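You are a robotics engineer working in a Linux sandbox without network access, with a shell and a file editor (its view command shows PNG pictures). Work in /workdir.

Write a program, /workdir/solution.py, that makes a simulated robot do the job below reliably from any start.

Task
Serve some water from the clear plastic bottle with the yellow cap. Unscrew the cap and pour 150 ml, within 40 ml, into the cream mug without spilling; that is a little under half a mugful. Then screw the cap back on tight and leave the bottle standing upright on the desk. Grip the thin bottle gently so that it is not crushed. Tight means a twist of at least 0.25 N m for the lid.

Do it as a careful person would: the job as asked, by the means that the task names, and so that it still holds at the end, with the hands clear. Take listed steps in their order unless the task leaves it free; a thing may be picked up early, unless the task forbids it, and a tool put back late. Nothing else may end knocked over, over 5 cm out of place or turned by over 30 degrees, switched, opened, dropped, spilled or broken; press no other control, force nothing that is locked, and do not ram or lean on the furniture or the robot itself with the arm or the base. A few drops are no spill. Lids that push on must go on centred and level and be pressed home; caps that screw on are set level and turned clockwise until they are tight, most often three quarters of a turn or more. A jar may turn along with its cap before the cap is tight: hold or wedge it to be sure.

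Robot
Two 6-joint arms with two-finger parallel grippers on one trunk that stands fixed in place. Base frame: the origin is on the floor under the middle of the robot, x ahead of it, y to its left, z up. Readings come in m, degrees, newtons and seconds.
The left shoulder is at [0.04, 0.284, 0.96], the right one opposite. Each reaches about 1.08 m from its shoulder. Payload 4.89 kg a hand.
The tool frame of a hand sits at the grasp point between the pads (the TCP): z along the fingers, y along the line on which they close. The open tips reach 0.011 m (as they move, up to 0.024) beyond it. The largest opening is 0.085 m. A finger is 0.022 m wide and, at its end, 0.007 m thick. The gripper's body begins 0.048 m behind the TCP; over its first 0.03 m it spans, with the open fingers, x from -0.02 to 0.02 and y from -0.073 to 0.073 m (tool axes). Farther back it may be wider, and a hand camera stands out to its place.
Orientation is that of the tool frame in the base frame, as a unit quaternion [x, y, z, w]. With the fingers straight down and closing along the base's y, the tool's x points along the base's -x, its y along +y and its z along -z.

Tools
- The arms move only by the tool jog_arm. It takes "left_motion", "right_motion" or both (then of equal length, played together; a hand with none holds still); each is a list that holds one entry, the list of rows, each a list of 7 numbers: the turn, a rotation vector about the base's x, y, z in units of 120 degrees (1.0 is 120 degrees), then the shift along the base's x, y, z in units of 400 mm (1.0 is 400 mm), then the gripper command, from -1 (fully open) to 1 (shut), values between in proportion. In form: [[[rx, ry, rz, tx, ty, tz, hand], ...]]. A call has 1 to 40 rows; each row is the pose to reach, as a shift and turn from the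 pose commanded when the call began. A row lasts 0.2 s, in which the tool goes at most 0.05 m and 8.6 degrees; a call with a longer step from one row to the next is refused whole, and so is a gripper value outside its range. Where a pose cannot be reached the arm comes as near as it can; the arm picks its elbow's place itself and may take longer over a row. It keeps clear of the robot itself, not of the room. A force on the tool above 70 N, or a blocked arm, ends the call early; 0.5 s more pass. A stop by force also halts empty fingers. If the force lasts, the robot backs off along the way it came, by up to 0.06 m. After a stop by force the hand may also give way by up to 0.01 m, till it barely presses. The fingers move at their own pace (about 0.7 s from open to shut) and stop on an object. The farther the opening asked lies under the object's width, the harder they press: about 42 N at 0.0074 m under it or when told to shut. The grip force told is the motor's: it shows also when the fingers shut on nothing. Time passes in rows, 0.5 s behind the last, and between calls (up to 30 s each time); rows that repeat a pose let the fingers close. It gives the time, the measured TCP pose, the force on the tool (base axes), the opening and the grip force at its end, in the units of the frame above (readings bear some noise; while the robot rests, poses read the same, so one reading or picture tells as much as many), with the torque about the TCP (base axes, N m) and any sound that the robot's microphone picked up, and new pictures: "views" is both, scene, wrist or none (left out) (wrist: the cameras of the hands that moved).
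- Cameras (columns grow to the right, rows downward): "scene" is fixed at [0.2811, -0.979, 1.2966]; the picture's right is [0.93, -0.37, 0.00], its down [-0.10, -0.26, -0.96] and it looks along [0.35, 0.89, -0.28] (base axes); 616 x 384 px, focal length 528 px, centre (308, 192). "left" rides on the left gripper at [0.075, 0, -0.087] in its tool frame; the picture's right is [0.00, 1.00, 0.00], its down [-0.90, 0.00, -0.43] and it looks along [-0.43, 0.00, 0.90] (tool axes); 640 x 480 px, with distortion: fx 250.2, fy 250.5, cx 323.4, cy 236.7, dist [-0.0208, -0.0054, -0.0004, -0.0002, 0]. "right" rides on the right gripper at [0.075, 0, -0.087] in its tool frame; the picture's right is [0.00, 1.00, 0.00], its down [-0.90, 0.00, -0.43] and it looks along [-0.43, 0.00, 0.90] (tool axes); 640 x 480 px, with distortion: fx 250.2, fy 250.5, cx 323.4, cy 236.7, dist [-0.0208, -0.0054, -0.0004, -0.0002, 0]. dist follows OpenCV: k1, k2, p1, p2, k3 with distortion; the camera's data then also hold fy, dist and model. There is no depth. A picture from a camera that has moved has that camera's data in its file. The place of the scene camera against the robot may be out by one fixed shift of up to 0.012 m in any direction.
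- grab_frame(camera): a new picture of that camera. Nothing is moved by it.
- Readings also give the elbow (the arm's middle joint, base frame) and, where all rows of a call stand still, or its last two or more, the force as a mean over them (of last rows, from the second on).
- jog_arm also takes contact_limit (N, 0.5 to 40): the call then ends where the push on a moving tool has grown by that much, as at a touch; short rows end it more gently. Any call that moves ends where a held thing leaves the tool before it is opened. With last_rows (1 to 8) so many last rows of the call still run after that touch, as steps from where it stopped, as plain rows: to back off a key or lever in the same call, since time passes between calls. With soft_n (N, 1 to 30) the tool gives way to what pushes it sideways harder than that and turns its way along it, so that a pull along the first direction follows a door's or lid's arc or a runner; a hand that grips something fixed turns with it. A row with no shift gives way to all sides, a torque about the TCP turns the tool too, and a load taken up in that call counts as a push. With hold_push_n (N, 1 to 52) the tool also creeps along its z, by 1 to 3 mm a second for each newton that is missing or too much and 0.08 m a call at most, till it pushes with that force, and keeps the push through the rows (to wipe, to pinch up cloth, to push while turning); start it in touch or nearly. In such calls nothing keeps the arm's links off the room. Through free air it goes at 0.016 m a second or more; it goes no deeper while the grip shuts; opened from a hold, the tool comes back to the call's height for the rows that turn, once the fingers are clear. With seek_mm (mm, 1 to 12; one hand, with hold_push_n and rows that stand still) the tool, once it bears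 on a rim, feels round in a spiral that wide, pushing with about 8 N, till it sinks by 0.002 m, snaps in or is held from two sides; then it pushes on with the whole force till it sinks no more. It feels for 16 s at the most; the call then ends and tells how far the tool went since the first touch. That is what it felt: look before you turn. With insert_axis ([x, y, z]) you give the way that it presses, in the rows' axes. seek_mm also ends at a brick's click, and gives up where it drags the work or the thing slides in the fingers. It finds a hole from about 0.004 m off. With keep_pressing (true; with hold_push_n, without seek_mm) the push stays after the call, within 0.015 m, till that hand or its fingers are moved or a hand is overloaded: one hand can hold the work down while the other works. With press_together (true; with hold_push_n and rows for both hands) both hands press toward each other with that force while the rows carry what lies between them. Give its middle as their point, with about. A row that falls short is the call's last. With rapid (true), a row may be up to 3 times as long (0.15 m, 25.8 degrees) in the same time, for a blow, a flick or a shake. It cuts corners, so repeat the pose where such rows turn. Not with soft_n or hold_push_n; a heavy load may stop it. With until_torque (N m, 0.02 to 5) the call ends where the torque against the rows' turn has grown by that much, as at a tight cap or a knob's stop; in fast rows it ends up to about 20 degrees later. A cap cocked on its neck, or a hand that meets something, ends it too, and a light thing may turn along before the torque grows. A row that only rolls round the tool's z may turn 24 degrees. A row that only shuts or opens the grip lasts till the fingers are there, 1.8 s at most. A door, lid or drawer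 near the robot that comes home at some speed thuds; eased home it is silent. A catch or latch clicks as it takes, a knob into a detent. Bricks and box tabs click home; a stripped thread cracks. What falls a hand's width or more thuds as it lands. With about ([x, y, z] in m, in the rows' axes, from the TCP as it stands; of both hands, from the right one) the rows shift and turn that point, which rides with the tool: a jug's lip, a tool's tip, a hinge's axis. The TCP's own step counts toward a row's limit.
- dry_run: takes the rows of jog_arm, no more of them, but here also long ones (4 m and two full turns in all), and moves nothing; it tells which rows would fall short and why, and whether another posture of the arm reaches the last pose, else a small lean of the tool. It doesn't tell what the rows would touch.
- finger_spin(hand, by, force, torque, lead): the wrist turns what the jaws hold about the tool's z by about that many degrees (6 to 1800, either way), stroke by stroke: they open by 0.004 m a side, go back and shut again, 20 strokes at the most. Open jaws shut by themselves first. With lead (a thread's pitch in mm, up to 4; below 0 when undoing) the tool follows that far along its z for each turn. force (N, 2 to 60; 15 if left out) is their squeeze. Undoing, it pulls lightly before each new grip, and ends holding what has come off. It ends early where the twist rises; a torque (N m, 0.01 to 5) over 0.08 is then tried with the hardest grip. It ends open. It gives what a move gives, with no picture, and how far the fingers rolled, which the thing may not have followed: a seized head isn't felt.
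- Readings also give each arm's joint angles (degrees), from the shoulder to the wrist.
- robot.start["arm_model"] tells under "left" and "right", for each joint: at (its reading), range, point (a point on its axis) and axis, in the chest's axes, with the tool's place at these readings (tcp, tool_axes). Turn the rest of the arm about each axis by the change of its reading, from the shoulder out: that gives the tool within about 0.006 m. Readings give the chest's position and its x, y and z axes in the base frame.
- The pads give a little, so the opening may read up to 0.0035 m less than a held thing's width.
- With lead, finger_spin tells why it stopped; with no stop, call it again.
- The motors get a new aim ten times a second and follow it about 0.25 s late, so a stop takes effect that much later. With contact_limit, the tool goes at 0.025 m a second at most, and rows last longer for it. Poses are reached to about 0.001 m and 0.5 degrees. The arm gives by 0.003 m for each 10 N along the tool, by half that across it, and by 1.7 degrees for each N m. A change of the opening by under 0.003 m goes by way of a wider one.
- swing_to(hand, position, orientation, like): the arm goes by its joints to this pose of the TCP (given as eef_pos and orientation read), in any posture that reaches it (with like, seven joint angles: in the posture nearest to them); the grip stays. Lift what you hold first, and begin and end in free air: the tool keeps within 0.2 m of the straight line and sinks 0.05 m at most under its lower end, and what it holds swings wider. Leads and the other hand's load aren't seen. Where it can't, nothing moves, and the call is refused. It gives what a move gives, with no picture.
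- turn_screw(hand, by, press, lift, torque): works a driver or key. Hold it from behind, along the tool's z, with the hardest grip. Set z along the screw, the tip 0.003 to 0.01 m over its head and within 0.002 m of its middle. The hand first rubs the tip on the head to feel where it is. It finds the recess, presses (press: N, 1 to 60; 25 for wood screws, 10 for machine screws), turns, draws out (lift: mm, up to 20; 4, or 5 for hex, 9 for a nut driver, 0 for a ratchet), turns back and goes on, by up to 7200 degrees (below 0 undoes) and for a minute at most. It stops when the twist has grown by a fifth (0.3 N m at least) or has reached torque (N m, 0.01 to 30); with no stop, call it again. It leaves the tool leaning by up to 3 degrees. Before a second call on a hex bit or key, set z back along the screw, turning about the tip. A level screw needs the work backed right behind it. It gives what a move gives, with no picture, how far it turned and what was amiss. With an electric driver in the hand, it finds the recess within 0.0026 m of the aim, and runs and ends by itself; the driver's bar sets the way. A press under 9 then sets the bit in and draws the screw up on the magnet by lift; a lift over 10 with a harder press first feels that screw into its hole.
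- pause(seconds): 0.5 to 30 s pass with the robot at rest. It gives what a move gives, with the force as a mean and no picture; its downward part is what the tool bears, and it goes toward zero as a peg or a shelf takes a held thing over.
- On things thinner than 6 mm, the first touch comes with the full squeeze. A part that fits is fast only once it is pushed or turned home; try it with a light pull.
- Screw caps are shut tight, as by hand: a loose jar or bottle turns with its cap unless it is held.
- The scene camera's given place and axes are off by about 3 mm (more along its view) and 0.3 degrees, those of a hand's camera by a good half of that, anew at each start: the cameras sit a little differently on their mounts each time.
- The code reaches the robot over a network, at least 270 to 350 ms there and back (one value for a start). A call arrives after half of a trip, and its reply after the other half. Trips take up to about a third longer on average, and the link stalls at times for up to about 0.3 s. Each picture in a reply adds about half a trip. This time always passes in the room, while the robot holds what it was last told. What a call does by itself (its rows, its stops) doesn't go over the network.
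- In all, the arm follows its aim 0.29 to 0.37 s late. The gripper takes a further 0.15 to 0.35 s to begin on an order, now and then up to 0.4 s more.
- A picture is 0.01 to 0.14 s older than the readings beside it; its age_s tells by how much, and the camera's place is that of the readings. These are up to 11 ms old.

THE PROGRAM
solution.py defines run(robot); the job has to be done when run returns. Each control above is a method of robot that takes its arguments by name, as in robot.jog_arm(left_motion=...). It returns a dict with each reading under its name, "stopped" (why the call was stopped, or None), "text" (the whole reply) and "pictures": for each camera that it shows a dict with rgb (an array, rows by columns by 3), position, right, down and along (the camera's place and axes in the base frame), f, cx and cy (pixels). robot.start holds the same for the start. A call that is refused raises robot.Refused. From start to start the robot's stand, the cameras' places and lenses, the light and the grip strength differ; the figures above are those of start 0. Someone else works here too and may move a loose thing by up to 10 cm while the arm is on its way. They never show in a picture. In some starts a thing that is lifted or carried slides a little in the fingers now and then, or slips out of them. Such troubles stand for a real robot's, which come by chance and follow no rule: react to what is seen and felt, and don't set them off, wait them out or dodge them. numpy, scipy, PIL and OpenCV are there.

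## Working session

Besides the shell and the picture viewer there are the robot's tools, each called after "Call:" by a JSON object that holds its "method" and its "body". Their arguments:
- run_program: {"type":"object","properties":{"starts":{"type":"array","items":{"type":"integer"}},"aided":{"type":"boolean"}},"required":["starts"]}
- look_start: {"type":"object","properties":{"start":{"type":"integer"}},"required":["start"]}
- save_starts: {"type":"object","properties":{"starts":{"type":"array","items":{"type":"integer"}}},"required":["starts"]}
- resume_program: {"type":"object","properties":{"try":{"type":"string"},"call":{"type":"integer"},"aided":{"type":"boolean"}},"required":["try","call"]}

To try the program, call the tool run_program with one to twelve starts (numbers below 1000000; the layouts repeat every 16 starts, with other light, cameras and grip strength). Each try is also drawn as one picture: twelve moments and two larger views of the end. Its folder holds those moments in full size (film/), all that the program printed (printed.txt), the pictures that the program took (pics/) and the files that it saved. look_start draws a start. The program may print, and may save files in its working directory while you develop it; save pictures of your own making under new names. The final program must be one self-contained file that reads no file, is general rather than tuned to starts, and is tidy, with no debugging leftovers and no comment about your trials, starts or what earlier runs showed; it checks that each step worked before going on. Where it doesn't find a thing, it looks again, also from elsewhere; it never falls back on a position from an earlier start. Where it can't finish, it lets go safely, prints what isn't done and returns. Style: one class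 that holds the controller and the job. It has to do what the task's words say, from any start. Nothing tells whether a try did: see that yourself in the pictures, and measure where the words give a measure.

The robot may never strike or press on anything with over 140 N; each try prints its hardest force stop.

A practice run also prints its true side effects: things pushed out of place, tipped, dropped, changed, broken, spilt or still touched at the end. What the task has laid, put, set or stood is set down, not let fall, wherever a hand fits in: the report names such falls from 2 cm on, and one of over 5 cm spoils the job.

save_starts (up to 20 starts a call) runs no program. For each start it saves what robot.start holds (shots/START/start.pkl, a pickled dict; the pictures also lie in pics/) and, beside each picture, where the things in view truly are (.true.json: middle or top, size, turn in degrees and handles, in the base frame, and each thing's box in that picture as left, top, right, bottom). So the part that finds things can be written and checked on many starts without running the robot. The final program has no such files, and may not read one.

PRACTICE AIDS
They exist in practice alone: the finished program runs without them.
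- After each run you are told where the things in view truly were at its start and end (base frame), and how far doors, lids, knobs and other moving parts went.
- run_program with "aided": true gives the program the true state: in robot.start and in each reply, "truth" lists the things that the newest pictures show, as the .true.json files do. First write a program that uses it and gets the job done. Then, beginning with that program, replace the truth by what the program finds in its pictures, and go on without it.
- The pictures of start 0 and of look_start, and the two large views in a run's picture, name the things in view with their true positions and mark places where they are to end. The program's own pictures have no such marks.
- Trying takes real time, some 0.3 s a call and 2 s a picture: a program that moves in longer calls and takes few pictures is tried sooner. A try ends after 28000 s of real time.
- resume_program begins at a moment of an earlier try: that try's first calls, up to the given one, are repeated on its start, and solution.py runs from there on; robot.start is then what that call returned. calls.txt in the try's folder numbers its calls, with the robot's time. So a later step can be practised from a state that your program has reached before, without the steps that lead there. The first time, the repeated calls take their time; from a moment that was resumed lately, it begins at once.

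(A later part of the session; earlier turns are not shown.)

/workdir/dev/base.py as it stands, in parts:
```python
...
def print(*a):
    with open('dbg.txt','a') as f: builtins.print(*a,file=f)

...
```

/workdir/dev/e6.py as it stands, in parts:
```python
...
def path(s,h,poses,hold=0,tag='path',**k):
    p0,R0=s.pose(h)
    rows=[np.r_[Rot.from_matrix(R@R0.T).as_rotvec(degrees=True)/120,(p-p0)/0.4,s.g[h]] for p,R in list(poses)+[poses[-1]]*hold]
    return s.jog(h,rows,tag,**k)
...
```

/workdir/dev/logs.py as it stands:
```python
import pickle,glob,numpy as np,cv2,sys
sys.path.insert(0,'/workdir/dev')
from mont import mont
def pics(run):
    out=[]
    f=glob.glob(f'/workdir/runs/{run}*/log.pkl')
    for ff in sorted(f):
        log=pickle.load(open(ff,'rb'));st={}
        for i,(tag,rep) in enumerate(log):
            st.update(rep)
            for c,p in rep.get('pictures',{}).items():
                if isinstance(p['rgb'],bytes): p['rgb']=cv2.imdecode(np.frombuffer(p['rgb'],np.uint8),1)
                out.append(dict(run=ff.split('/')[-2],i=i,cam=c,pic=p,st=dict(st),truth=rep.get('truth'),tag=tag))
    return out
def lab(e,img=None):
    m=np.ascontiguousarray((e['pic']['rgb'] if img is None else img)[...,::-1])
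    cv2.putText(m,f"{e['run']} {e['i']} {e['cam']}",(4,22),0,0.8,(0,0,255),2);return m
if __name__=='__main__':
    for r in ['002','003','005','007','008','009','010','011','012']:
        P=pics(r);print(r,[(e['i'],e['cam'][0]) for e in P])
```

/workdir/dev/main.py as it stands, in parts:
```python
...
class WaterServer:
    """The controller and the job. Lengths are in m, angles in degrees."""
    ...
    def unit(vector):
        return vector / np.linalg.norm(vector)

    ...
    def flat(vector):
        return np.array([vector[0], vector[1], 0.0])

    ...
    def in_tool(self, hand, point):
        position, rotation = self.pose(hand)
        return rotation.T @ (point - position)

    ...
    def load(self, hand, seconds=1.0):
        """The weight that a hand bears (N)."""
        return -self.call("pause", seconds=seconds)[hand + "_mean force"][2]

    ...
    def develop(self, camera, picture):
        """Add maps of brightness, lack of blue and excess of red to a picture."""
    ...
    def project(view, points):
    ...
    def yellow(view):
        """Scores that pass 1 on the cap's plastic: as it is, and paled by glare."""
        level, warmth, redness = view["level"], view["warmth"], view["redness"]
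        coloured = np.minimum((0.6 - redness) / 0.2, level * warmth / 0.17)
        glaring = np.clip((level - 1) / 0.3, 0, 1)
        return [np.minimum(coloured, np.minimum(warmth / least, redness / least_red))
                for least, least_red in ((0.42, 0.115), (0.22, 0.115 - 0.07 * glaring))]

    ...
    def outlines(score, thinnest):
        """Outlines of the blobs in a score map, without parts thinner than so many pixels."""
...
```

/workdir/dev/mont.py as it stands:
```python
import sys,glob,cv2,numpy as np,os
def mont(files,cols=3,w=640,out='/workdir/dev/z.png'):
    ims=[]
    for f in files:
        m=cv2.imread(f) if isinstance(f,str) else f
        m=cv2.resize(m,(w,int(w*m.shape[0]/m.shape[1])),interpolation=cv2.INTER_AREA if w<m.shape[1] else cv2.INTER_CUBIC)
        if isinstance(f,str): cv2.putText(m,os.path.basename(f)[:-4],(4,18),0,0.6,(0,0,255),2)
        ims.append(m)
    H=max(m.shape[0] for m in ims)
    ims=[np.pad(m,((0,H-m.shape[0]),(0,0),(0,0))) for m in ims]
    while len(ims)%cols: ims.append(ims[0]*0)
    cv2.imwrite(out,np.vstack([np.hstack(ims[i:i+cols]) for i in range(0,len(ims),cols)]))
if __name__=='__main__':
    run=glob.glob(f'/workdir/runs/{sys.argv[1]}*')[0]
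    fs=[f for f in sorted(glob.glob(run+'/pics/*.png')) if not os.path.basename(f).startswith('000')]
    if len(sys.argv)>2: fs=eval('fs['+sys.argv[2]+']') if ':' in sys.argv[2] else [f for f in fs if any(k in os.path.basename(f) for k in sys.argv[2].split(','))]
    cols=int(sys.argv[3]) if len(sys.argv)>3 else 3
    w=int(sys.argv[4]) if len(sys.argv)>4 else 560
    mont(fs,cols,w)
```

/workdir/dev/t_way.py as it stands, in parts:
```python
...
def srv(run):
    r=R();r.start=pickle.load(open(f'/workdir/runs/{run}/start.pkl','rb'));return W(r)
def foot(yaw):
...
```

Call:
{"method": "run_program", "body": {"starts": [101,102,103,104,105,106,107,108,109,110,111,112]}}

```text
start 101: the program ran to its end; ended at 293 s after 131 calls; force stops 0; side effects: none; picture: runs/028_start101/film.png
truly, at the start (base frame, m): water bottle middle [0.8, -0.05, 0.856], turned 0.0 degrees; mug middle [0.74, 0.162, 0.797], turned -90.0 degrees; lid middle [0.8, -0.05, 0.96], turned 0.0 degrees
truly, at the end (base frame, m): water bottle middle [0.709, 0.021, 0.856], turned -1.0 degrees; mug middle [0.74, 0.162, 0.797], turned -90.0 degrees; lid middle [0.709, 0.021, 0.96], turned 71.0 degrees; tape end middle [0.927, -0.171, 0.756], slid to 0.0 (shut 0.0, open 0.09); tape dispenser middle [0.962, -0.013, 0.776], turned -90.0 degrees; empty tape core middle [0.972, -0.016, 0.787], turned 100.0 degrees; tape spindle middle [0.972, -0.013, 0.787], turned 90.0 degrees; clear tape roll middle [0.951, -0.172, 0.756], turned -90.0 degrees
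truly, parts that move: tape end slides from 0 (shut) to 90 (open) mm: 0 at the start, 0 to 0 on the way, 0 at the end; cable flap turns from 0 (shut) to 100 (open) degrees: 27 at the start, 27 to 27 on the way, 27 at the end; front right aerial turns from 0 (shut) to -75 (open) degrees: -16.2 at the start, -16.2 to -16.2 on the way, -16.2 at the end; right aerial turns from 0 (shut) to -75 (open) degrees: -5.1 at the start, -5.1 to -5.1 on the way, -5.1 at the end; rear right aerial turns from 0 (shut) to 75 (open) degrees: 8.5 at the start, 8.5 to 8.5 on the way, 8.5 at the end
Poured 155 ml.
Done.

start 102: the program ran to its end; ended at 275 s after 129 calls; force stops 0; side effects: none; picture: runs/028_start102/film.png
truly, at the start (base frame, m): water bottle middle [0.8, 0.05, 0.856], turned 0.0 degrees; mug middle [0.74, 0.262, 0.797], turned -90.0 degrees; lid middle [0.8, 0.05, 0.96], turned 0.0 degrees
truly, at the end (base frame, m): water bottle middle [0.742, 0.083, 0.856], turned 1.0 degrees; mug middle [0.74, 0.262, 0.797], turned -90.0 degrees; lid middle [0.742, 0.083, 0.96], turned 73.0 degrees; tape end middle [0.927, -0.071, 0.756], slid to 0.0 (shut 0.0, open 0.09); clear tape roll middle [0.951, -0.072, 0.756], turned -90.0 degrees; tape dispenser middle [0.962, 0.087, 0.776], turned -90.0 degrees; empty tape core middle [0.972, 0.084, 0.787], turned 100.0 degrees; tape spindle middle [0.972, 0.087, 0.787], turned 90.0 degrees
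truly, parts that move: tape end slides from 0 (shut) to 90 (open) mm: 0 at the start, 0 to 0 on the way, 0 at the end; cable flap turns from 0 (shut) to 100 (open) degrees: 27 at the start, 27 to 27 on the way, 27 at the end; front right aerial turns from 0 (shut) to -75 (open) degrees: -16.2 at the start, -16.2 to -16.2 on the way, -16.2 at the end; right aerial turns from 0 (shut) to -75 (open) degrees: -5.1 at the start, -5.1 to -5.1 on the way, -5.1 at the end; rear right aerial turns from 0 (shut) to 75 (open) degrees: 8.5 at the start, 8.5 to 8.5 on the way, 8.5 at the end
Poured 147 ml.
Done.

start 103: the program ran to its end; ended at 311 s after 145 calls; force stops 0; side effects: none; picture: runs/028_start103/film.png
truly, at the start (base frame, m): water bottle middle [0.8, 0.0, 0.856], turned 0.0 degrees; mug middle [0.74, 0.212, 0.797], turned -90.0 degrees; lid middle [0.8, 0.0, 0.96], turned 0.0 degrees
truly, at the end (base frame, m): water bottle middle [0.723, 0.041, 0.856], turned -10.0 degrees; mug middle [0.74, 0.212, 0.797], turned -90.0 degrees; lid middle [0.723, 0.041, 0.96], turned 65.0 degrees; tape end middle [0.927, -0.121, 0.756], slid to 0.0 (shut 0.0, open 0.09); clear tape roll middle [0.951, -0.122, 0.756], turned -90.0 degrees; tape dispenser middle [0.962, 0.037, 0.776], turned -90.0 degrees; empty tape core middle [0.972, 0.033, 0.787], turned 100.0 degrees; tape spindle middle [0.972, 0.037, 0.787], turned 90.0 degrees
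truly, parts that move: tape end slides from 0 (shut) to 90 (open) mm: 0 at the start, 0 to 0 on the way, 0 at the end; cable flap turns from 0 (shut) to 100 (open) degrees: 27 at the start, 27 to 27 on the way, 27 at the end; front right aerial turns from 0 (shut) to -75 (open) degrees: -16.2 at the start, -16.2 to -16.2 on the way, -16.2 at the end; right aerial turns from 0 (shut) to -75 (open) degrees: -5.1 at the start, -5.1 to -5.1 on the way, -5.1 at the end; rear right aerial turns from 0 (shut) to 75 (open) degrees: 8.5 at the start, 8.5 to 8.5 on the way, 8.5 at the end
Poured 148 ml.
Done.

start 104: the program ran to its end; ended at 294 s after 132 calls; force stops 0; side effects: none; picture: runs/028_start104/film.png
truly, at the start (base frame, m): water bottle middle [0.8, -0.05, 0.856], turned 0.0 degrees; mug middle [0.74, 0.162, 0.797], turned -90.0 degrees; lid middle [0.8, -0.05, 0.96], turned 0.0 degrees
truly, at the end (base frame, m): water bottle middle [0.703, 0.015, 0.856], turned -2.0 degrees; mug middle [0.74, 0.162, 0.797], turned -90.0 degrees; lid middle [0.703, 0.015, 0.96], turned 62.0 degrees; tape end middle [0.927, -0.171, 0.756], slid to 0.0 (shut 0.0, open 0.09); tape dispenser middle [0.962, -0.013, 0.776], turned -90.0 degrees; empty tape core middle [0.972, -0.016, 0.787], turned 100.0 degrees; tape spindle middle [0.972, -0.013, 0.787], turned 90.0 degrees; clear tape roll middle [0.951, -0.172, 0.756], turned -90.0 degrees
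truly, parts that move: tape end slides from 0 (shut) to 90 (open) mm: 0 at the start, 0 to 0 on the way, 0 at the end; cable flap turns from 0 (shut) to 100 (open) degrees: 27 at the start, 27 to 27 on the way, 27 at the end; front right aerial turns from 0 (shut) to -75 (open) degrees: -16.2 at the start, -16.2 to -16.2 on the way, -16.2 at the end; right aerial turns from 0 (shut) to -75 (open) degrees: -5.1 at the start, -5.1 to -5.1 on the way, -5.1 at the end; rear right aerial turns from 0 (shut) to 75 (open) degrees: 8.5 at the start, 8.5 to 8.5 on the way, 8.5 at the end
Poured 157 ml.
Done.

start 105: the program ran to its end; ended at 270 s after 127 calls; force stops 0; side effects: none; picture: runs/028_start105/film.png
truly, at the start (base frame, m): water bottle middle [0.8, 0.05, 0.856], turned 0.0 degrees; mug middle [0.74, 0.262, 0.797], turned -90.0 degrees; lid middle [0.8, 0.05, 0.96], turned 0.0 degrees
truly, at the end (base frame, m): water bottle middle [0.737, 0.075, 0.856], turned 2.0 degrees; mug middle [0.74, 0.262, 0.797], turned -90.0 degrees; lid middle [0.737, 0.075, 0.96], turned 73.0 degrees; clear tape roll middle [0.951, -0.072, 0.756], turned -90.0 degrees; tape dispenser middle [0.962, 0.087, 0.776], turned -90.0 degrees; empty tape core middle [0.972, 0.083, 0.787], turned 100.0 degrees; tape spindle middle [0.972, 0.087, 0.787], turned 90.0 degrees
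truly, parts that move: tape end slides from 0 (shut) to 90 (open) mm: 0 at the start, 0 to 0 on the way, 0 at the end; cable flap turns from 0 (shut) to 100 (open) degrees: 27 at the start, 27 to 27 on the way, 27 at the end; front right aerial turns from 0 (shut) to -75 (open) degrees: -16.2 at the start, -16.2 to -16.2 on the way, -16.2 at the end; right aerial turns from 0 (shut) to -75 (open) degrees: -5.1 at the start, -5.1 to -5.1 on the way, -5.1 at the end; rear right aerial turns from 0 (shut) to 75 (open) degrees: 8.5 at the start, 8.5 to 8.5 on the way, 8.5 at the end
Poured 146 ml.
Done.

start 106: the program ran to its end; ended at 331 s after 131 calls; force stops 0; side effects: none; picture: runs/028_start106/film.png
truly, at the start (base frame, m): water bottle middle [0.8, 0.0, 0.856], turned 0.0 degrees; mug middle [0.74, 0.212, 0.797], turned -90.0 degrees; lid middle [0.8, 0.0, 0.96], turned 0.0 degrees
truly, at the end (base frame, m): water bottle middle [0.72, 0.037, 0.856], turned -1.0 degrees; mug middle [0.74, 0.212, 0.797], turned -90.0 degrees; lid middle [0.72, 0.037, 0.96], turned 72.0 degrees; tape end middle [0.927, -0.121, 0.756], slid to 0.0 (shut 0.0, open 0.09); clear tape roll middle [0.951, -0.122, 0.756], turned -90.0 degrees; tape dispenser middle [0.962, 0.037, 0.776], turned -90.0 degrees; empty tape core middle [0.972, 0.033, 0.787], turned 100.0 degrees; tape spindle middle [0.972, 0.037, 0.787], turned 90.0 degrees
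truly, parts that move: tape end slides from 0 (shut) to 90 (open) mm: 0 at the start, 0 to 0 on the way, 0 at the end; cable flap turns from 0 (shut) to 100 (open) degrees: 27 at the start, 27 to 27 on the way, 27 at the end; front right aerial turns from 0 (shut) to -75 (open) degrees: -16.2 at the start, -16.2 to -16.2 on the way, -16.2 at the end; right aerial turns from 0 (shut) to -75 (open) degrees: -5.1 at the start, -5.1 to -5.1 on the way, -5.1 at the end; rear right aerial turns from 0 (shut) to 75 (open) degrees: 8.5 at the start, 8.5 to 8.5 on the way, 8.5 at the end
Poured 153 ml.
Done.

start 107: the program ran to its end; ended at 280 s after 129 calls; force stops 0; side effects: none; picture: runs/028_start107/film.png
truly, at the start (base frame, m): water bottle middle [0.8, -0.05, 0.856], turned 0.0 degrees; mug middle [0.74, 0.162, 0.797], turned -90.0 degrees; lid middle [0.8, -0.05, 0.96], turned 0.0 degrees
truly, at the end (base frame, m): water bottle middle [0.698, 0.004, 0.856], turned -1.0 degrees; mug middle [0.74, 0.162, 0.797], turned -90.0 degrees; lid middle [0.698, 0.004, 0.96], turned 71.0 degrees; tape end middle [0.927, -0.171, 0.756], slid to 0.0 (shut 0.0, open 0.09); tape dispenser middle [0.962, -0.013, 0.776], turned -90.0 degrees; clear tape roll middle [0.951, -0.172, 0.756], turned -90.0 degrees; empty tape core middle [0.972, -0.017, 0.787], turned 100.0 degrees; tape spindle middle [0.972, -0.013, 0.787], turned 90.0 degrees
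truly, parts that move: tape end slides from 0 (shut) to 90 (open) mm: 0 at the start, 0 to 0 on the way, 0 at the end; cable flap turns from 0 (shut) to 100 (open) degrees: 27 at the start, 27 to 27 on the way, 27 at the end; front right aerial turns from 0 (shut) to -75 (open) degrees: -16.2 at the start, -16.2 to -16.2 on the way, -16.2 at the end; right aerial turns from 0 (shut) to -75 (open) degrees: -5.1 at the start, -5.1 to -5.1 on the way, -5.1 at the end; rear right aerial turns from 0 (shut) to 75 (open) degrees: 8.5 at the start, 8.5 to 8.5 on the way, 8.5 at the end
Poured 164 ml.
Done.

start 108: the program ran to its end; ended at 291 s after 136 calls; force stops 0; side effects: none; picture: runs/028_start108/film.png
truly, at the start (base frame, m): water bottle middle [0.8, 0.0, 0.856], turned 0.0 degrees; mug middle [0.74, 0.212, 0.797], turned -90.0 degrees; lid middle [0.8, 0.0, 0.96], turned 0.0 degrees
truly, at the end (base frame, m): water bottle middle [0.733, 0.06, 0.856], turned -10.0 degrees; mug middle [0.74, 0.212, 0.797], turned -90.0 degrees; lid middle [0.733, 0.06, 0.96], turned 63.0 degrees; tape end middle [0.927, -0.121, 0.756], slid to 0.0 (shut 0.0, open 0.09); tape dispenser middle [0.962, 0.037, 0.776], turned -90.0 degrees; empty tape core middle [0.972, 0.033, 0.787], turned 100.0 degrees; tape spindle middle [0.972, 0.037, 0.787], turned 90.0 degrees; clear tape roll middle [0.951, -0.122, 0.756], turned -90.0 degrees
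truly, parts that move: tape end slides from 0 (shut) to 90 (open) mm: 0 at the start, 0 to 0 on the way, 0 at the end; cable flap turns from 0 (shut) to 100 (open) degrees: 27 at the start, 27 to 27 on the way, 27 at the end; front right aerial turns from 0 (shut) to -75 (open) degrees: -16.2 at the start, -16.2 to -16.2 on the way, -16.2 at the end; right aerial turns from 0 (shut) to -75 (open) degrees: -5.1 at the start, -5.1 to -5.1 on the way, -5.1 at the end; rear right aerial turns from 0 (shut) to 75 (open) degrees: 8.5 at the start, 8.5 to 8.5 on the way, 8.5 at the end
Poured 161 ml.
Done.

start 109: the program ran to its end; ended at 293 s after 134 calls; force stops 0; side effects: none; picture: runs/028_start109/film.png
truly, at the start (base frame, m): water bottle middle [0.8, -0.05, 0.856], turned 0.0 degrees; mug middle [0.74, 0.162, 0.797], turned -90.0 degrees; lid middle [0.8, -0.05, 0.96], turned 0.0 degrees
truly, at the end (base frame, m): water bottle middle [0.704, 0.015, 0.856], turned -1.0 degrees; mug middle [0.74, 0.162, 0.797], turned -90.0 degrees; lid middle [0.704, 0.015, 0.96], turned 68.0 degrees; tape end middle [0.927, -0.171, 0.756], slid to 0.0 (shut 0.0, open 0.09); tape dispenser middle [0.962, -0.013, 0.776], turned -90.0 degrees; empty tape core middle [0.972, -0.016, 0.787], turned 100.0 degrees; tape spindle middle [0.972, -0.013, 0.787], turned 90.0 degrees; clear tape roll middle [0.951, -0.172, 0.756], turned -90.0 degrees
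truly, parts that move: tape end slides from 0 (shut) to 90 (open) mm: 0 at the start, 0 to 0 on the way, 0 at the end; cable flap turns from 0 (shut) to 100 (open) degrees: 27 at the start, 27 to 27 on the way, 27 at the end; right aerial turns from 0 (shut) to -75 (open) degrees: -5.1 at the start, -5.1 to -5.1 on the way, -5.1 at the end; front right aerial turns from 0 (shut) to -75 (open) degrees: -16.2 at the start, -16.2 to -16.2 on the way, -16.2 at the end; rear right aerial turns from 0 (shut) to 75 (open) degrees: 8.5 at the start, 8.5 to 8.5 on the way, 8.5 at the end
Poured 170 ml.
Done.

start 110: the program ran to its end; ended at 313 s after 147 calls; force stops 0; side effects: none; picture: runs/028_start110/film.png
truly, at the start (base frame, m): water bottle middle [0.8, -0.05, 0.856], turned 0.0 degrees; mug middle [0.74, 0.162, 0.797], turned -90.0 degrees; lid middle [0.8, -0.05, 0.96], turned 0.0 degrees
truly, at the end (base frame, m): water bottle middle [0.707, 0.018, 0.856], turned 3.0 degrees; mug middle [0.74, 0.162, 0.797], turned -90.0 degrees; lid middle [0.707, 0.018, 0.96], turned 69.0 degrees; tape end middle [0.927, -0.171, 0.756], slid to 0.0 (shut 0.0, open 0.09); tape dispenser middle [0.962, -0.013, 0.776], turned -90.0 degrees; empty tape core middle [0.972, -0.017, 0.787], turned 100.0 degrees; tape spindle middle [0.972, -0.013, 0.787], turned 90.0 degrees; clear tape roll middle [0.951, -0.172, 0.756], turned -90.0 degrees
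truly, parts that move: tape end slides from 0 (shut) to 90 (open) mm: 0 at the start, 0 to 0 on the way, 0 at the end; cable flap turns from 0 (shut) to 100 (open) degrees: 27 at the start, 27 to 27 on the way, 27 at the end; front right aerial turns from 0 (shut) to -75 (open) degrees: -16.2 at the start, -16.2 to -16.2 on the way, -16.2 at the end; right aerial turns from 0 (shut) to -75 (open) degrees: -5.1 at the start, -5.1 to -5.1 on the way, -5.1 at the end; rear right aerial turns from 0 (shut) to 75 (open) degrees: 8.5 at the start, 8.5 to 8.5 on the way, 8.5 at the end
Poured 150 ml.
Done.

start 111: the program ran to its end; ended at 288 s after 137 calls; force stops 0; side effects: none; picture: runs/028_start111/film.png
truly, at the start (base frame, m): water bottle middle [0.8, -0.05, 0.856], turned 0.0 degrees; mug middle [0.74, 0.162, 0.797], turned -90.0 degrees; lid middle [0.8, -0.05, 0.96], turned 0.0 degrees
truly, at the end (base frame, m): water bottle middle [0.712, 0.021, 0.856], turned -3.0 degrees; mug middle [0.74, 0.162, 0.797], turned -90.0 degrees; lid middle [0.712, 0.021, 0.96], turned 67.0 degrees; tape end middle [0.927, -0.171, 0.756], slid to 0.0 (shut 0.0, open 0.09); tape dispenser middle [0.962, -0.013, 0.776], turned -90.0 degrees; empty tape core middle [0.972, -0.017, 0.787], turned 100.0 degrees; tape spindle middle [0.972, -0.013, 0.787], turned 90.0 degrees; clear tape roll middle [0.951, -0.172, 0.756], turned -90.0 degrees
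truly, parts that move: tape end slides from 0 (shut) to 90 (open) mm: 0 at the start, 0 to 0 on the way, 0 at the end; cable flap turns from 0 (shut) to 100 (open) degrees: 27 at the start, 27 to 27 on the way, 27 at the end; front right aerial turns from 0 (shut) to -75 (open) degrees: -16.2 at the start, -16.2 to -16.2 on the way, -16.2 at the end; pairing button slides from 0 (shut) to 2 (open) mm: -0 at the start, -0 to -0 on the way, -0 at the end; right aerial turns from 0 (shut) to -75 (open) degrees: -5.1 at the start, -5.1 to -5.1 on the way, -5.1 at the end; rear right aerial turns from 0 (shut) to 75 (open) degrees: 8.5 at the start, 8.5 to 8.5 on the way, 8.5 at the end
Poured 156 ml.
Done.

start 112: the program ran to its end; ended at 270 s after 128 calls; force stops 0; side effects: none; picture: runs/028_start112/film.png
truly, at the start (base frame, m): water bottle middle [0.8, 0.05, 0.856], turned 0.0 degrees; mug middle [0.74, 0.262, 0.797], turned -90.0 degrees; lid middle [0.8, 0.05, 0.96], turned 0.0 degrees
truly, at the end (base frame, m): water bottle middle [0.739, 0.081, 0.856], turned 0.0 degrees; mug middle [0.74, 0.262, 0.797], turned -90.0 degrees; lid middle [0.739, 0.081, 0.96], turned 73.0 degrees; tape end middle [0.927, -0.071, 0.756], slid to 0.0 (shut 0.0, open 0.09); clear tape roll middle [0.951, -0.072, 0.756], turned -90.0 degrees; tape dispenser middle [0.962, 0.087, 0.776], turned -90.0 degrees; empty tape core middle [0.972, 0.084, 0.787], turned 100.0 degrees; tape spindle middle [0.972, 0.087, 0.787], turned 90.0 degrees
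truly, parts that move: tape end slides from 0 (shut) to 90 (open) mm: 0 at the start, 0 to 0 on the way, 0 at the end; cable flap turns from 0 (shut) to 100 (open) degrees: 27 at the start, 27 to 27 on the way, 27 at the end; front right aerial turns from 0 (shut) to -75 (open) degrees: -16.2 at the start, -16.2 to -16.2 on the way, -16.2 at the end; right aerial turns from 0 (shut) to -75 (open) degrees: -5.1 at the start, -5.1 to -5.1 on the way, -5.1 at the end; rear right aerial turns from 0 (shut) to 75 (open) degrees: 8.5 at the start, 8.5 to 8.5 on the way, 8.5 at the end
Poured 139 ml.
Done.
```

```bash
cd /workdir; python3 dev/brief.py 028 | cut -c1-220 | grep -v "^ cap $\|^ ev $"
```

```text
== 028_start101 Poured 155 ml. Done. 
 pour 4.83 <118@80.7> <159@81.9> <155@55.0>
 ring @17[88, 1, 0] @20[88, 0, 2] @40[90, 0, 2] @107[91, 0, 3]
 cap
 ev #115seat_cap: touch 
 twist gap3.4 u-0.05 u0.01 u0.0 -0.21 0.25 0.33 0.4 0.38 0.43 gap3.4 | grip 17.4 18.3 12.0 15.3 17.5
== 028_start102 Poured 147 ml. Done. 
 pour 4.87 <116@80.4> <142@81.7> <147@55.0>
 ring @17[87, -1, -2] @22[86, -1, 2] @40[88, -2, 3]
 cap
 ev #114seat_cap: touch 
 twist gap3.6 u0.0 u0.01 u0.01 -0.2 0.19 0.3 0.33 0.4 gap3.6 | grip 18.1 11.7 16.8 18.2 12.5 16.9 17.1
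== 028_start103 Poured 148 ml. Done. 
 pour 4.83 <123@80.7> <148@81.7> <148@55.0>
 ring @17[89, 0, 1] @20[89, 0, 4] @22[74, 1, -1] @30[72, 0, -10] @34[89, 1, 4] @115[88, 0, -5] @120[90, -1, 3]
 cap
 ev #128seat_cap: touch 
 twist gap3.4 u-0.01 u0.01 u0.01 -0.2 0.25 0.33 0.28 0.35 0.4 0.46 gap3.4 | grip 14.5 15.9 16.0 11.2 16.0
== 028_start104 Poured 157 ml. Done. 
 pour 4.91 <104@80.1> <153@81.9> <157@55.0>
 ring @18[88, -1, 0] @104[89, 1, -1] @108[89, 1, 4]
 cap
 ev #116seat_cap: touch 
 twist gap3.6 u-0.04 u-0.03 u-0.02 -0.24 0.22 0.35 0.39 0.38 0.44 gap3.6 | grip 18.3 12.0 17.6 17.5 16.7
== 028_start105 Poured 146 ml. Done. 
 pour 4.92 <129@80.1> <146@80.8> <146@55.0>
 ring @17[88, 0, 2] @20[88, -3, 4] @36[89, -3, 2] @99[89, 0, -3] @103[90, 0, 4]
 cap
 ev #111seat_cap: touch  #112seat_cap: it sank and bears 
 twist gap3.4 u-0.07 u-0.01 u-0.02 -0.16 0.25 0.3 0.32 0.43 gap3.0 | grip 15.5 15.1 15.4
== 028_start106 Poured 153 ml. Done. 
 pour 4.91 <106@80.1> <143@81.8> <153@55.0>
 ring @17[86, -1, 2] @58[88, 1, 1] @101[87, 0, -2] @105[88, 2, 3]
 cap
 ev #113seat_cap: touch 
 twist gap3.6 u0.0 u-0.05 u0.03 -0.2 0.2 0.3 0.37 0.43 gap3.4 | grip 12.8 15.3 16.3 15.9
== 028_start107 Poured 164 ml. Done. 
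 pour 4.84 <116@80.6> <167@81.9> <164@55.0>
 ring @17[89, 0, 3] @37[88, -2, 2] @57[89, 1, 1] @100[88, 1, -3] @104[89, 1, 4]
 cap
 ev #112seat_cap: touch  #113seat_cap: it sank and bears 
 twist gap4.0 u-0.01 u-0.03 u0.01 -0.23 0.23 0.32 0.36 0.39 0.44 gap3.0 | grip 14.4 14.1 14.7
== 028_start108 Poured 161 ml. Done. 
 pour 4.82 <110@80.8> <134@82.3> <157@83.0> <161@55.0>
 ring @17[86, 1, -1] @20[86, 1, 2] @58[88, 2, 0] @105[86, 1, -6] @110[90, 1, 4]
 cap
 ev #118seat_cap: touch 
 twist gap3.6 u-0.02 u-0.01 u0.03 -0.2 0.2 0.29 0.3 0.26 0.37 0.37 0.47 gap3.6 | grip 13.6 12.7 16.4 12.5 16.0
== 028_start109 Poured 170 ml. Done. 
 pour 4.85 <104@80.6> <156@82.3> <170@55.0>
 ring @17[86, -1, 2] @40[90, -2, 2] @105[90, 1, 2]
 cap
 ev #117seat_cap: touch 
 twist gap3.2 u-0.04 u0.02 u0.0 -0.22 0.23 0.3 0.33 0.38 0.44 gap3.6 | grip 17.9 17.8 16.0
== 028_start110 Poured 150 ml. Done. 
 pour 4.90 <107@80.2> <148@81.9> <150@55.0>
 ring @17[88, 1, 1] @64[68, 0, 2] @72[68, 0, -3] @76[89, 1, 6] @119[88, 0, 3]
 cap
 ev #131seat_cap: touch  #132seat_cap: it sank and bears 
 twist gap3.4 u-0.02 u-0.01 u0.01 -0.24 0.21 0.33 0.38 0.43 gap3.0 | grip 19.7 13.1 12.8 18.6 13.5 14.2 17.9 15.3
== 028_start111 Poured 156 ml. Done. 
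 pour 4.91 <130@80.1> <148@80.9> <156@55.0>
 ring @17[88, 0, -2] @22[88, -1, 3] @36[88, 0, 0] @40[89, 0, 4] @105[88, 1, -3] @109[88, -1, 2]
 cap
 ev #65move: touch  #117seat_cap: touch 
 twist gap3.4 u0.0 u0.04 u0.0 -0.24 0.21 0.28 0.37 0.41 0.25 0.44 gap3.2 | grip 18.4 13.0 17.7 17.8 17.2 16.8 16.5 19.2
== 028_start112 Poured 139 ml. Done. 
 pour 4.89 <111@80.3> <138@81.8> <139@55.0>
 ring @17[87, 0, -2] @22[87, 0, 2] @34[87, -1, -1] @38[88, 1, 4] @101[87, -1, -1] @105[89, -1, 4]
 cap
 ev #113seat_cap: touch 
 twist gap3.0 u-0.04 u-0.04 u-0.01 -0.21 0.22 0.31 0.38 0.44 gap3.6 | grip 13.4 13.2 15.3 14.9 15.4
```

View /workdir/runs/028_start109/film.png

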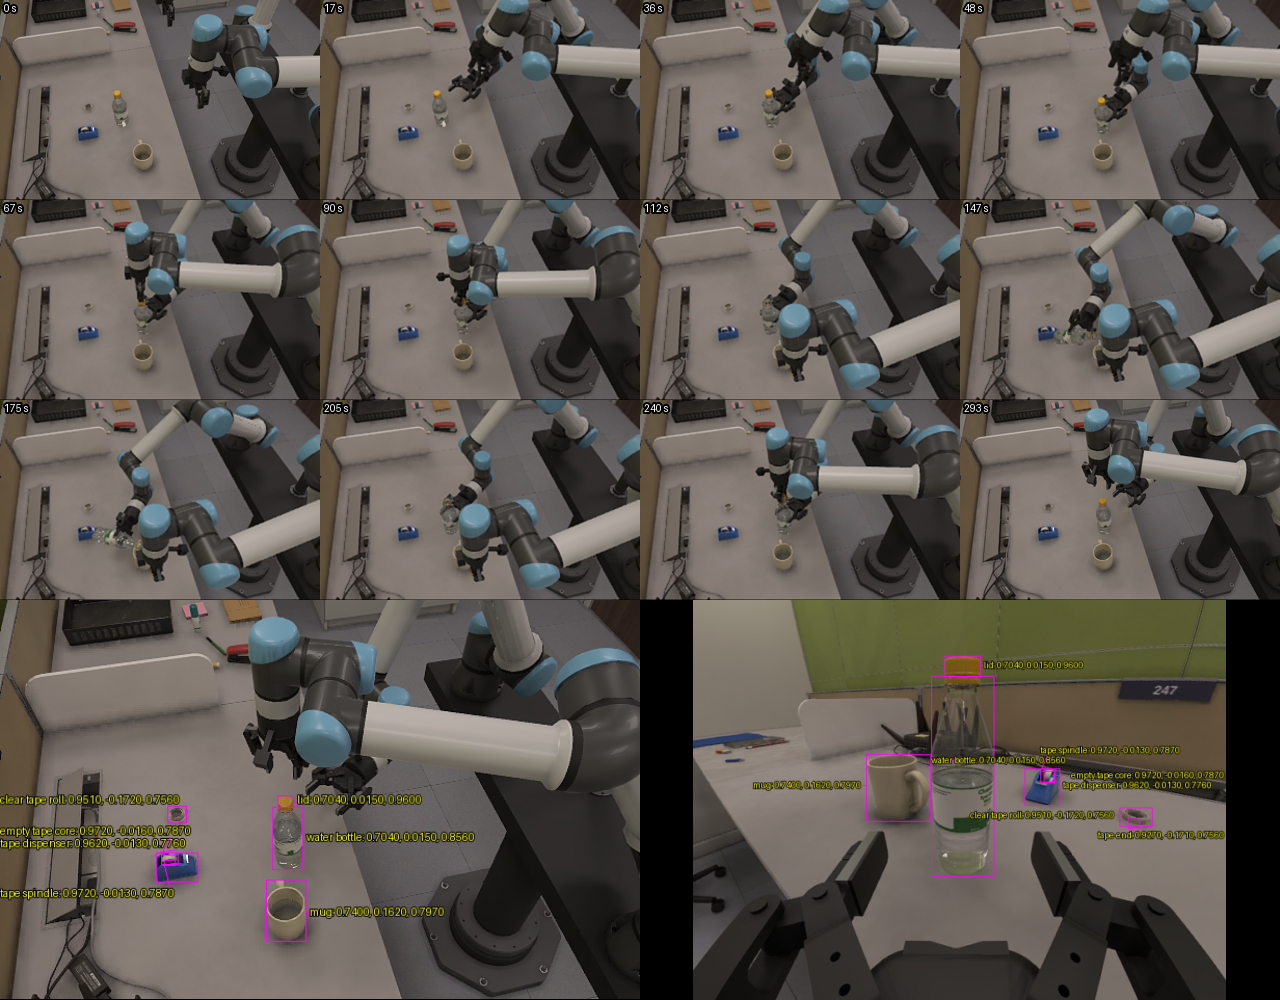

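```bash
cd /workdir; grep -h "heard" runs/028*/dbg.txt | cut -c1-200; echo; sed -n '/^#61 /,/^#70 /p' runs/028_start111/dbg.txt | cut -c1-170; echo; python3 - <<'E'
import re
L=[l for l in open('/workdir/runs/028_start106/dbg.txt') if l.startswith('#')];t0=0
for l in L:
    t=int(re.search(r't=(\d+)',l).group(1))
    if t-t0>9: print(t-t0,l[:150].strip())
    t0=t
import sys;sys.path.insert(0,'/workdir/dev')
from logs import *
import main,types,pickle
ims=[]
for s in range(101,113):
    run=f'028_start{s}';e=[e for e in pics(run) if e['cam']=='right'][-1]
    w=main.WaterServer(types.SimpleNamespace(start=pickle.load(open(f'/workdir/runs/{run}/start.pkl','rb'))))
    v=w.develop('right',e['pic']);S=pickle.load(open(f'/workdir/runs/{run}/snap.pkl','rb'));st=pickle.loads(S[max(k for k in S if k!='view')])
    foot=st['foot'];to=w.unit(w.flat(v['position']-foot));side=np.cross(main.UP,to)
    hs=np.arange(0.19,0.06,-0.00033);ys=np.arange(-0.03,0.03,0.00033)
    P=np.array([[foot+main.UP*h+side*y+to*np.sqrt(0.032**2-y*y) for y in ys] for h in hs])
    uv=w.project(v,P.reshape(-1,3)).reshape(len(hs),len(ys),2).astype(np.float32)
    m=cv2.remap(e['pic']['rgb'],uv[...,0],uv[...,1],cv2.INTER_CUBIC)[...,::-1].astype(float);m=np.clip(m/np.percentile(m,97)*235,0,255).astype(np.uint8).copy()
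    for h in range(70,190,10):
        r=int((0.19-h/1000)/0.00033);cv2.line(m,(0,r),(10,r),(0,0,255),1);cv2.putText(m,str(h),(11,r+4),0,0.33,(0,0,255),1)
    cv2.putText(m,f"{s}: "+open(f'/workdir/runs/{run}/printed.txt').read().split()[1]+' ml',(50,14),0,0.5,(0,255,255),2);ims.append(m)
cv2.imwrite('/workdir/dev/z.png',np.vstack([np.hstack(ims[:6]),np.hstack(ims[6:])]))
E
```

```text
#61 t=109 carry/move/shift R [712.9, 20.7, 887.9] F[0.7, 0.2, -4.3] T0.0 w61.2 g17.9 j0  
    @62 sight_ring [89.4, -1.4, 2.1] true mid [nan, nan, nan] 
#63 t=113 carry/move/shift R [766.2, 28.5, 889.8] F[0.4, -0.1, -4.9] T0.01 w61.2 g17.1 j-0  
    @64 sight_ring [89.4, -0.6, 2.0] true mid [nan, nan, nan] 
#65 t=116 carry/move/shift R [786.2, 37.1, 889.5] F[0.0, 0.7, -4.3] T-0.01 w61.2 g17.1 j-0 STOP row 5: touch 
    @66 sight_ring [88.8, -0.8, 1.2] true mid [nan, nan, nan] 
#67 t=119 carry_round_mug/carry/load R [786.1, 37.1, 889.9] F[0.11, 0.01, -4.59] T-0.02 w61.2 g16.7 j-0  
#68 t=121 carry/move/shift R [822.2, 57.0, 890.2] F[0.1, -0.2, -5.4] T0.0 w61.2 g16.6 j-1  
    @69 sight_ring [88.2, -0.6, 1.2] true mid [nan, nan, nan] 
#70 t=125 carry/move/shift R [855.2, 97.9, 892.3] F[0.5, -0.6, -5.3] T-0.01 w61.2 g16.7 j-0  

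19 #74 t=148 try_steps/pour/load R [831.5, 160.5, 894.8] F[0.01, -0.01, -4.91] T-0.02 w61.4 g16.1 j-55
16 #85 t=194 pour/served/load R [830.7, 160.9, 895.2] F[0.04, -0.05, -3.41] T0.01 w61.4 g16.2 j-54
17 #114 t=266 screw_on/seat_cap/shift L [719.0, 38.9, 974.0] F[-1.82, -1.07, 7.84] T-0.03 w31.3 g42.1 j168 rg15.0  the left tool went since the first tou
18 #115 t=284 screw_on/seat_cap/shift L [719.0, 32.5, 974.3] F[-1.96, -0.94, 8.01] T0.03 w31.3 g41.8 j170 rg17.0  the left tool went since the first touc
17 #116 t=301 screw_on/seat_cap/shift L [722.6, 34.2, 974.2] F[-1.75, 2.31, 7.94] T-0.01 w31.3 g41.0 j169 rg15.9  the left tool went since the first touc
```

View /workdir/dev/z.png

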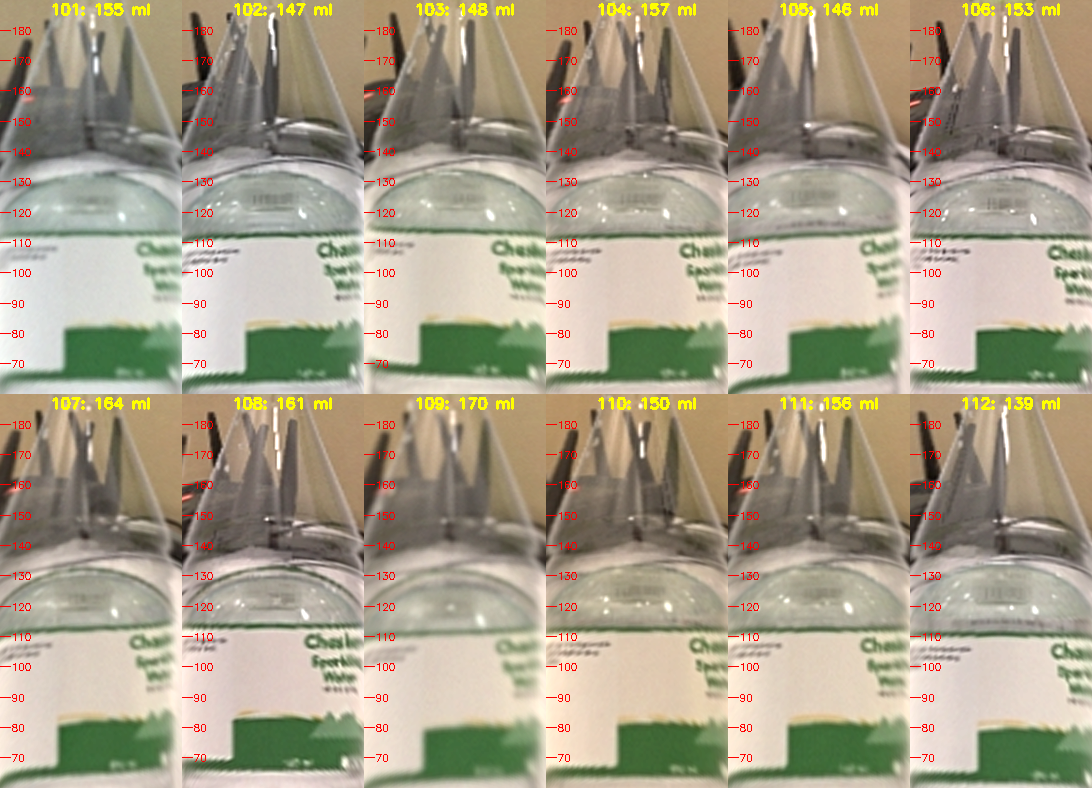

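```bash
cd /workdir; sed -n '/^#106 /,/^#122 /p' runs/028_start106/dbg.txt | cut -c1-330; grep -n "sight_held_cap\|measure_cap" runs/028_start106/dbg.txt | cut -c1-90; for s in 101 102 103 104 105 107 108 109 110 111 112; do echo $s $(grep "sight_held_cap" runs/028_start$s/dbg.txt | cut -d' ' -f7-9 | tr -d ' ') $(grep "seat_cap/shift" runs/028_start$s/dbg.txt | cut -d' ' -f5-7| tr -d ' '); done
```

```text
#106 t=236 pass_mug/move/shift L [662.6, 224.4, 1027.9] F[0.1, -0.1, 0.0] T0.02 w31.3 g42.1 j6 rg15.7  
#107 t=238 pass_mug/move/shift L [718.5, 38.6, 1019.5] F[-0.1, 0.1, -0.5] T-0.02 w31.3 g41.9 j20 rg15.5  
#108 t=241 seat_cap/roll_left/shift L [719.1, 38.1, 1018.9] F[-0.1, 0.4, -0.5] T0.0 w31.3 g42.2 j168 rg15.7  
    @109 sight_held_cap [0.0, 0.1, 6.2] bias [0.0, 0.0, 0.0] true [nan, nan, nan] 
#110 t=244 seat_cap/move/shift L [717.9, 38.1, 999.0] F[0.4, -0.4, 0.1] T-0.01 w31.3 g41.8 j168 rg15.8  
    @111 sight_held_cap [-0.1, 0.3, 6.4] bias [0.0, 0.0, 0.0] true [nan, nan, nan] 
#112 t=246 seat_cap/move/shift L [718.8, 38.7, 991.0] F[0.5, 0.4, -0.3] T0.03 w31.3 g41.5 j168 rg15.3  
#113 t=249 screw_on/seat_cap/shift L [718.9, 39.0, 974.0] F[-0.4, -0.3, 0.1] T-0.03 w31.3 g41.9 j168 rg15.6 STOP row 11: touch 
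#114 t=266 screw_on/seat_cap/shift L [719.0, 38.9, 974.0] F[-1.82, -1.07, 7.84] T-0.03 w31.3 g42.1 j168 rg15.0  the left tool went since the first touch: [-0.0002, -0.0002, 0.0]
#115 t=284 screw_on/seat_cap/shift L [719.0, 32.5, 974.3] F[-1.96, -0.94, 8.01] T0.03 w31.3 g41.8 j170 rg17.0  the left tool went since the first touch: [0.0003, -0.0067, 0.0005]
#116 t=301 screw_on/seat_cap/shift L [722.6, 34.2, 974.2] F[-1.75, 2.31, 7.94] T-0.01 w31.3 g41.0 j169 rg15.9  the left tool went since the first touch: [0.0034, 0.0018, -0.0003]
#117 t=305 screw_on/catch_thread/shift L [722.0, 34.8, 973.1] F[-9.4, 5.6, 3.7] T0.04 w31.3 g42.0 j49 rg16.5  
#118 t=307 catch_thread/cap_lifts/shift L [721.6, 35.2, 973.2] F[0.0, 0.6, -0.8] T0.01 w31.3 g41.8 j49 rg15.9 STOP row 4: touch 
#119 t=311 screw_on/tighten/shift L [720.6, 36.1, 971.5] F[-0.6, 0.5, -0.1] T-0.2 w31.3 g41.9 j-82 rg15.3 STOP row 20: the torque grew by the amount asked 
#120 t=313 screw_on/tighten/shift L [720.6, 36.0, 971.4] F[-0.21, 0.16, -0.14] T0.2 w31.3 g41.8 j-86 rg15.8  
#121 t=315 screw_on/tighten/shift L [720.8, 36.0, 971.4] F[0.24, -0.15, -0.01] T0.3 w31.3 g41.8 j-90 rg15.5  
#122 t=317 screw_on/tighten/shift L [720.8, 36.1, 971.4] F[0.2, -0.2, -0.08] T0.37 w31.3 g41.9 j-94 rg15.3  
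40:#39 t=64 measure_cap/move/shift L [719.4, 40.8, 1029.2] F[-0.1, 0.1, 0.8] T-0.03 w85.0 
41:#40 t=66 measure_cap/roll_left/shift L [719.1, 40.9, 1028.9] F[0.2, -0.1, 0.7] T0.0 w85
42:#42 t=70 measure_cap/roll_left/shift L [719.3, 40.9, 1028.8] F[-0.2, -0.2, 0.1] T0.0 w8
43:    @43 measure_cap [721.2, 38.9, 958.8] foot [719.5, 41.1, 748.3] 
49:    @49 sight_held_cap [0.3, 0.4, 6.2] bias [0.0, 0.0, 0.0] true [nan, nan, nan] 
112:    @109 sight_held_cap [0.0, 0.1, 6.2] bias [0.0, 0.0, 0.0] true [nan, nan, nan] 
114:    @111 sight_held_cap [-0.1, 0.3, 6.4] bias [0.0, 0.0, 0.0] true [nan, nan, nan] 
101 [1.3,-0.8,14.1] [1.5,-0.7,13.1] [1.4,-1.2,13.2] [710.2,20.1,976.5]
102 [0.1,0.2,14.3] [-0.0,0.2,15.4] [-0.3,0.2,15.2] [741.9,81.9,977.3]
103 [0.1,0.6,11.8] [0.2,1.1,12.0] [0.0,0.7,12.3] [723.0,40.5,974.5]
104 [-2.9,-2.5,15.0] [-3.1,-2.3,4.2] [-2.8,-2.0,4.3] [703.0,14.6,966.1]
105 [2.3,-1.5,12.3] [2.5,-0.8,12.2] [2.0,-0.8,12.8] [737.1,73.5,983.9] [736.6,75.8,977.7]
107 [-1.4,-3.1,14.2] [-0.7,-2.7,13.1] [-0.8,-3.1,12.7] [697.8,3.7,983.5] [698.4,2.8,977.0]
108 [-1.4,-0.2,11.1] [-1.3,-0.3,10.9] [-1.7,-0.4,11.1] [733.2,59.0,974.4]
109 [-1.5,-0.1,13.9] [-1.5,0.7,13.2] [-1.9,0.5,13.2] [703.6,16.3,982.0] [703.0,15.7,976.0]
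110 [1.0,-1.0,12.3] [0.8,-1.0,11.4] [0.4,-1.0,11.4] [709.2,18.2,982.7] [707.6,16.6,976.2]
111 [-1.6,-0.4,13.0] [-0.2,0.5,11.7] [-0.8,0.9,12.2] [712.3,21.0,974.2]
112 [1.3,-1.7,12.8] [0.4,-1.4,13.7] [0.3,-1.1,14.4] [739.5,80.6,977.5]
```

```bash
cd /workdir; python3 - <<'E'
import sys;sys.path.insert(0,'/workdir/dev')
from logs import *
import main,types,pickle
ims=[]
for s in (106,104,101):
    run=f'028_start{s}';w=main.WaterServer(types.SimpleNamespace(start=pickle.load(open(f'/workdir/runs/{run}/start.pkl','rb'))))
    for e in [e for e in pics(run) if 'sight_held_cap' in e['tag']][:2]:
        v=w.develop('left',e['pic']);x0,y0,Z=243,230,3
        m=cv2.resize(e['pic']['rgb'][y0:y0+130,x0:x0+160,::-1],None,fx=Z,fy=Z,interpolation=cv2.INTER_CUBIC).copy()
        for sc,c in zip(w.yellow(v),((255,0,0),(0,0,255))):
            for o in w.outlines(sc,10): cv2.polylines(m,[(((o-(x0,y0))+0.5)*Z).astype(np.int32)],True,c,1)
        cv2.putText(m,f"{s} {e['i']}",(4,20),0,0.7,(0,0,255),2);ims.append(m)
mont(ims[0::2]+ims[1::2],3,480)
E
```

```text
(no output)
```

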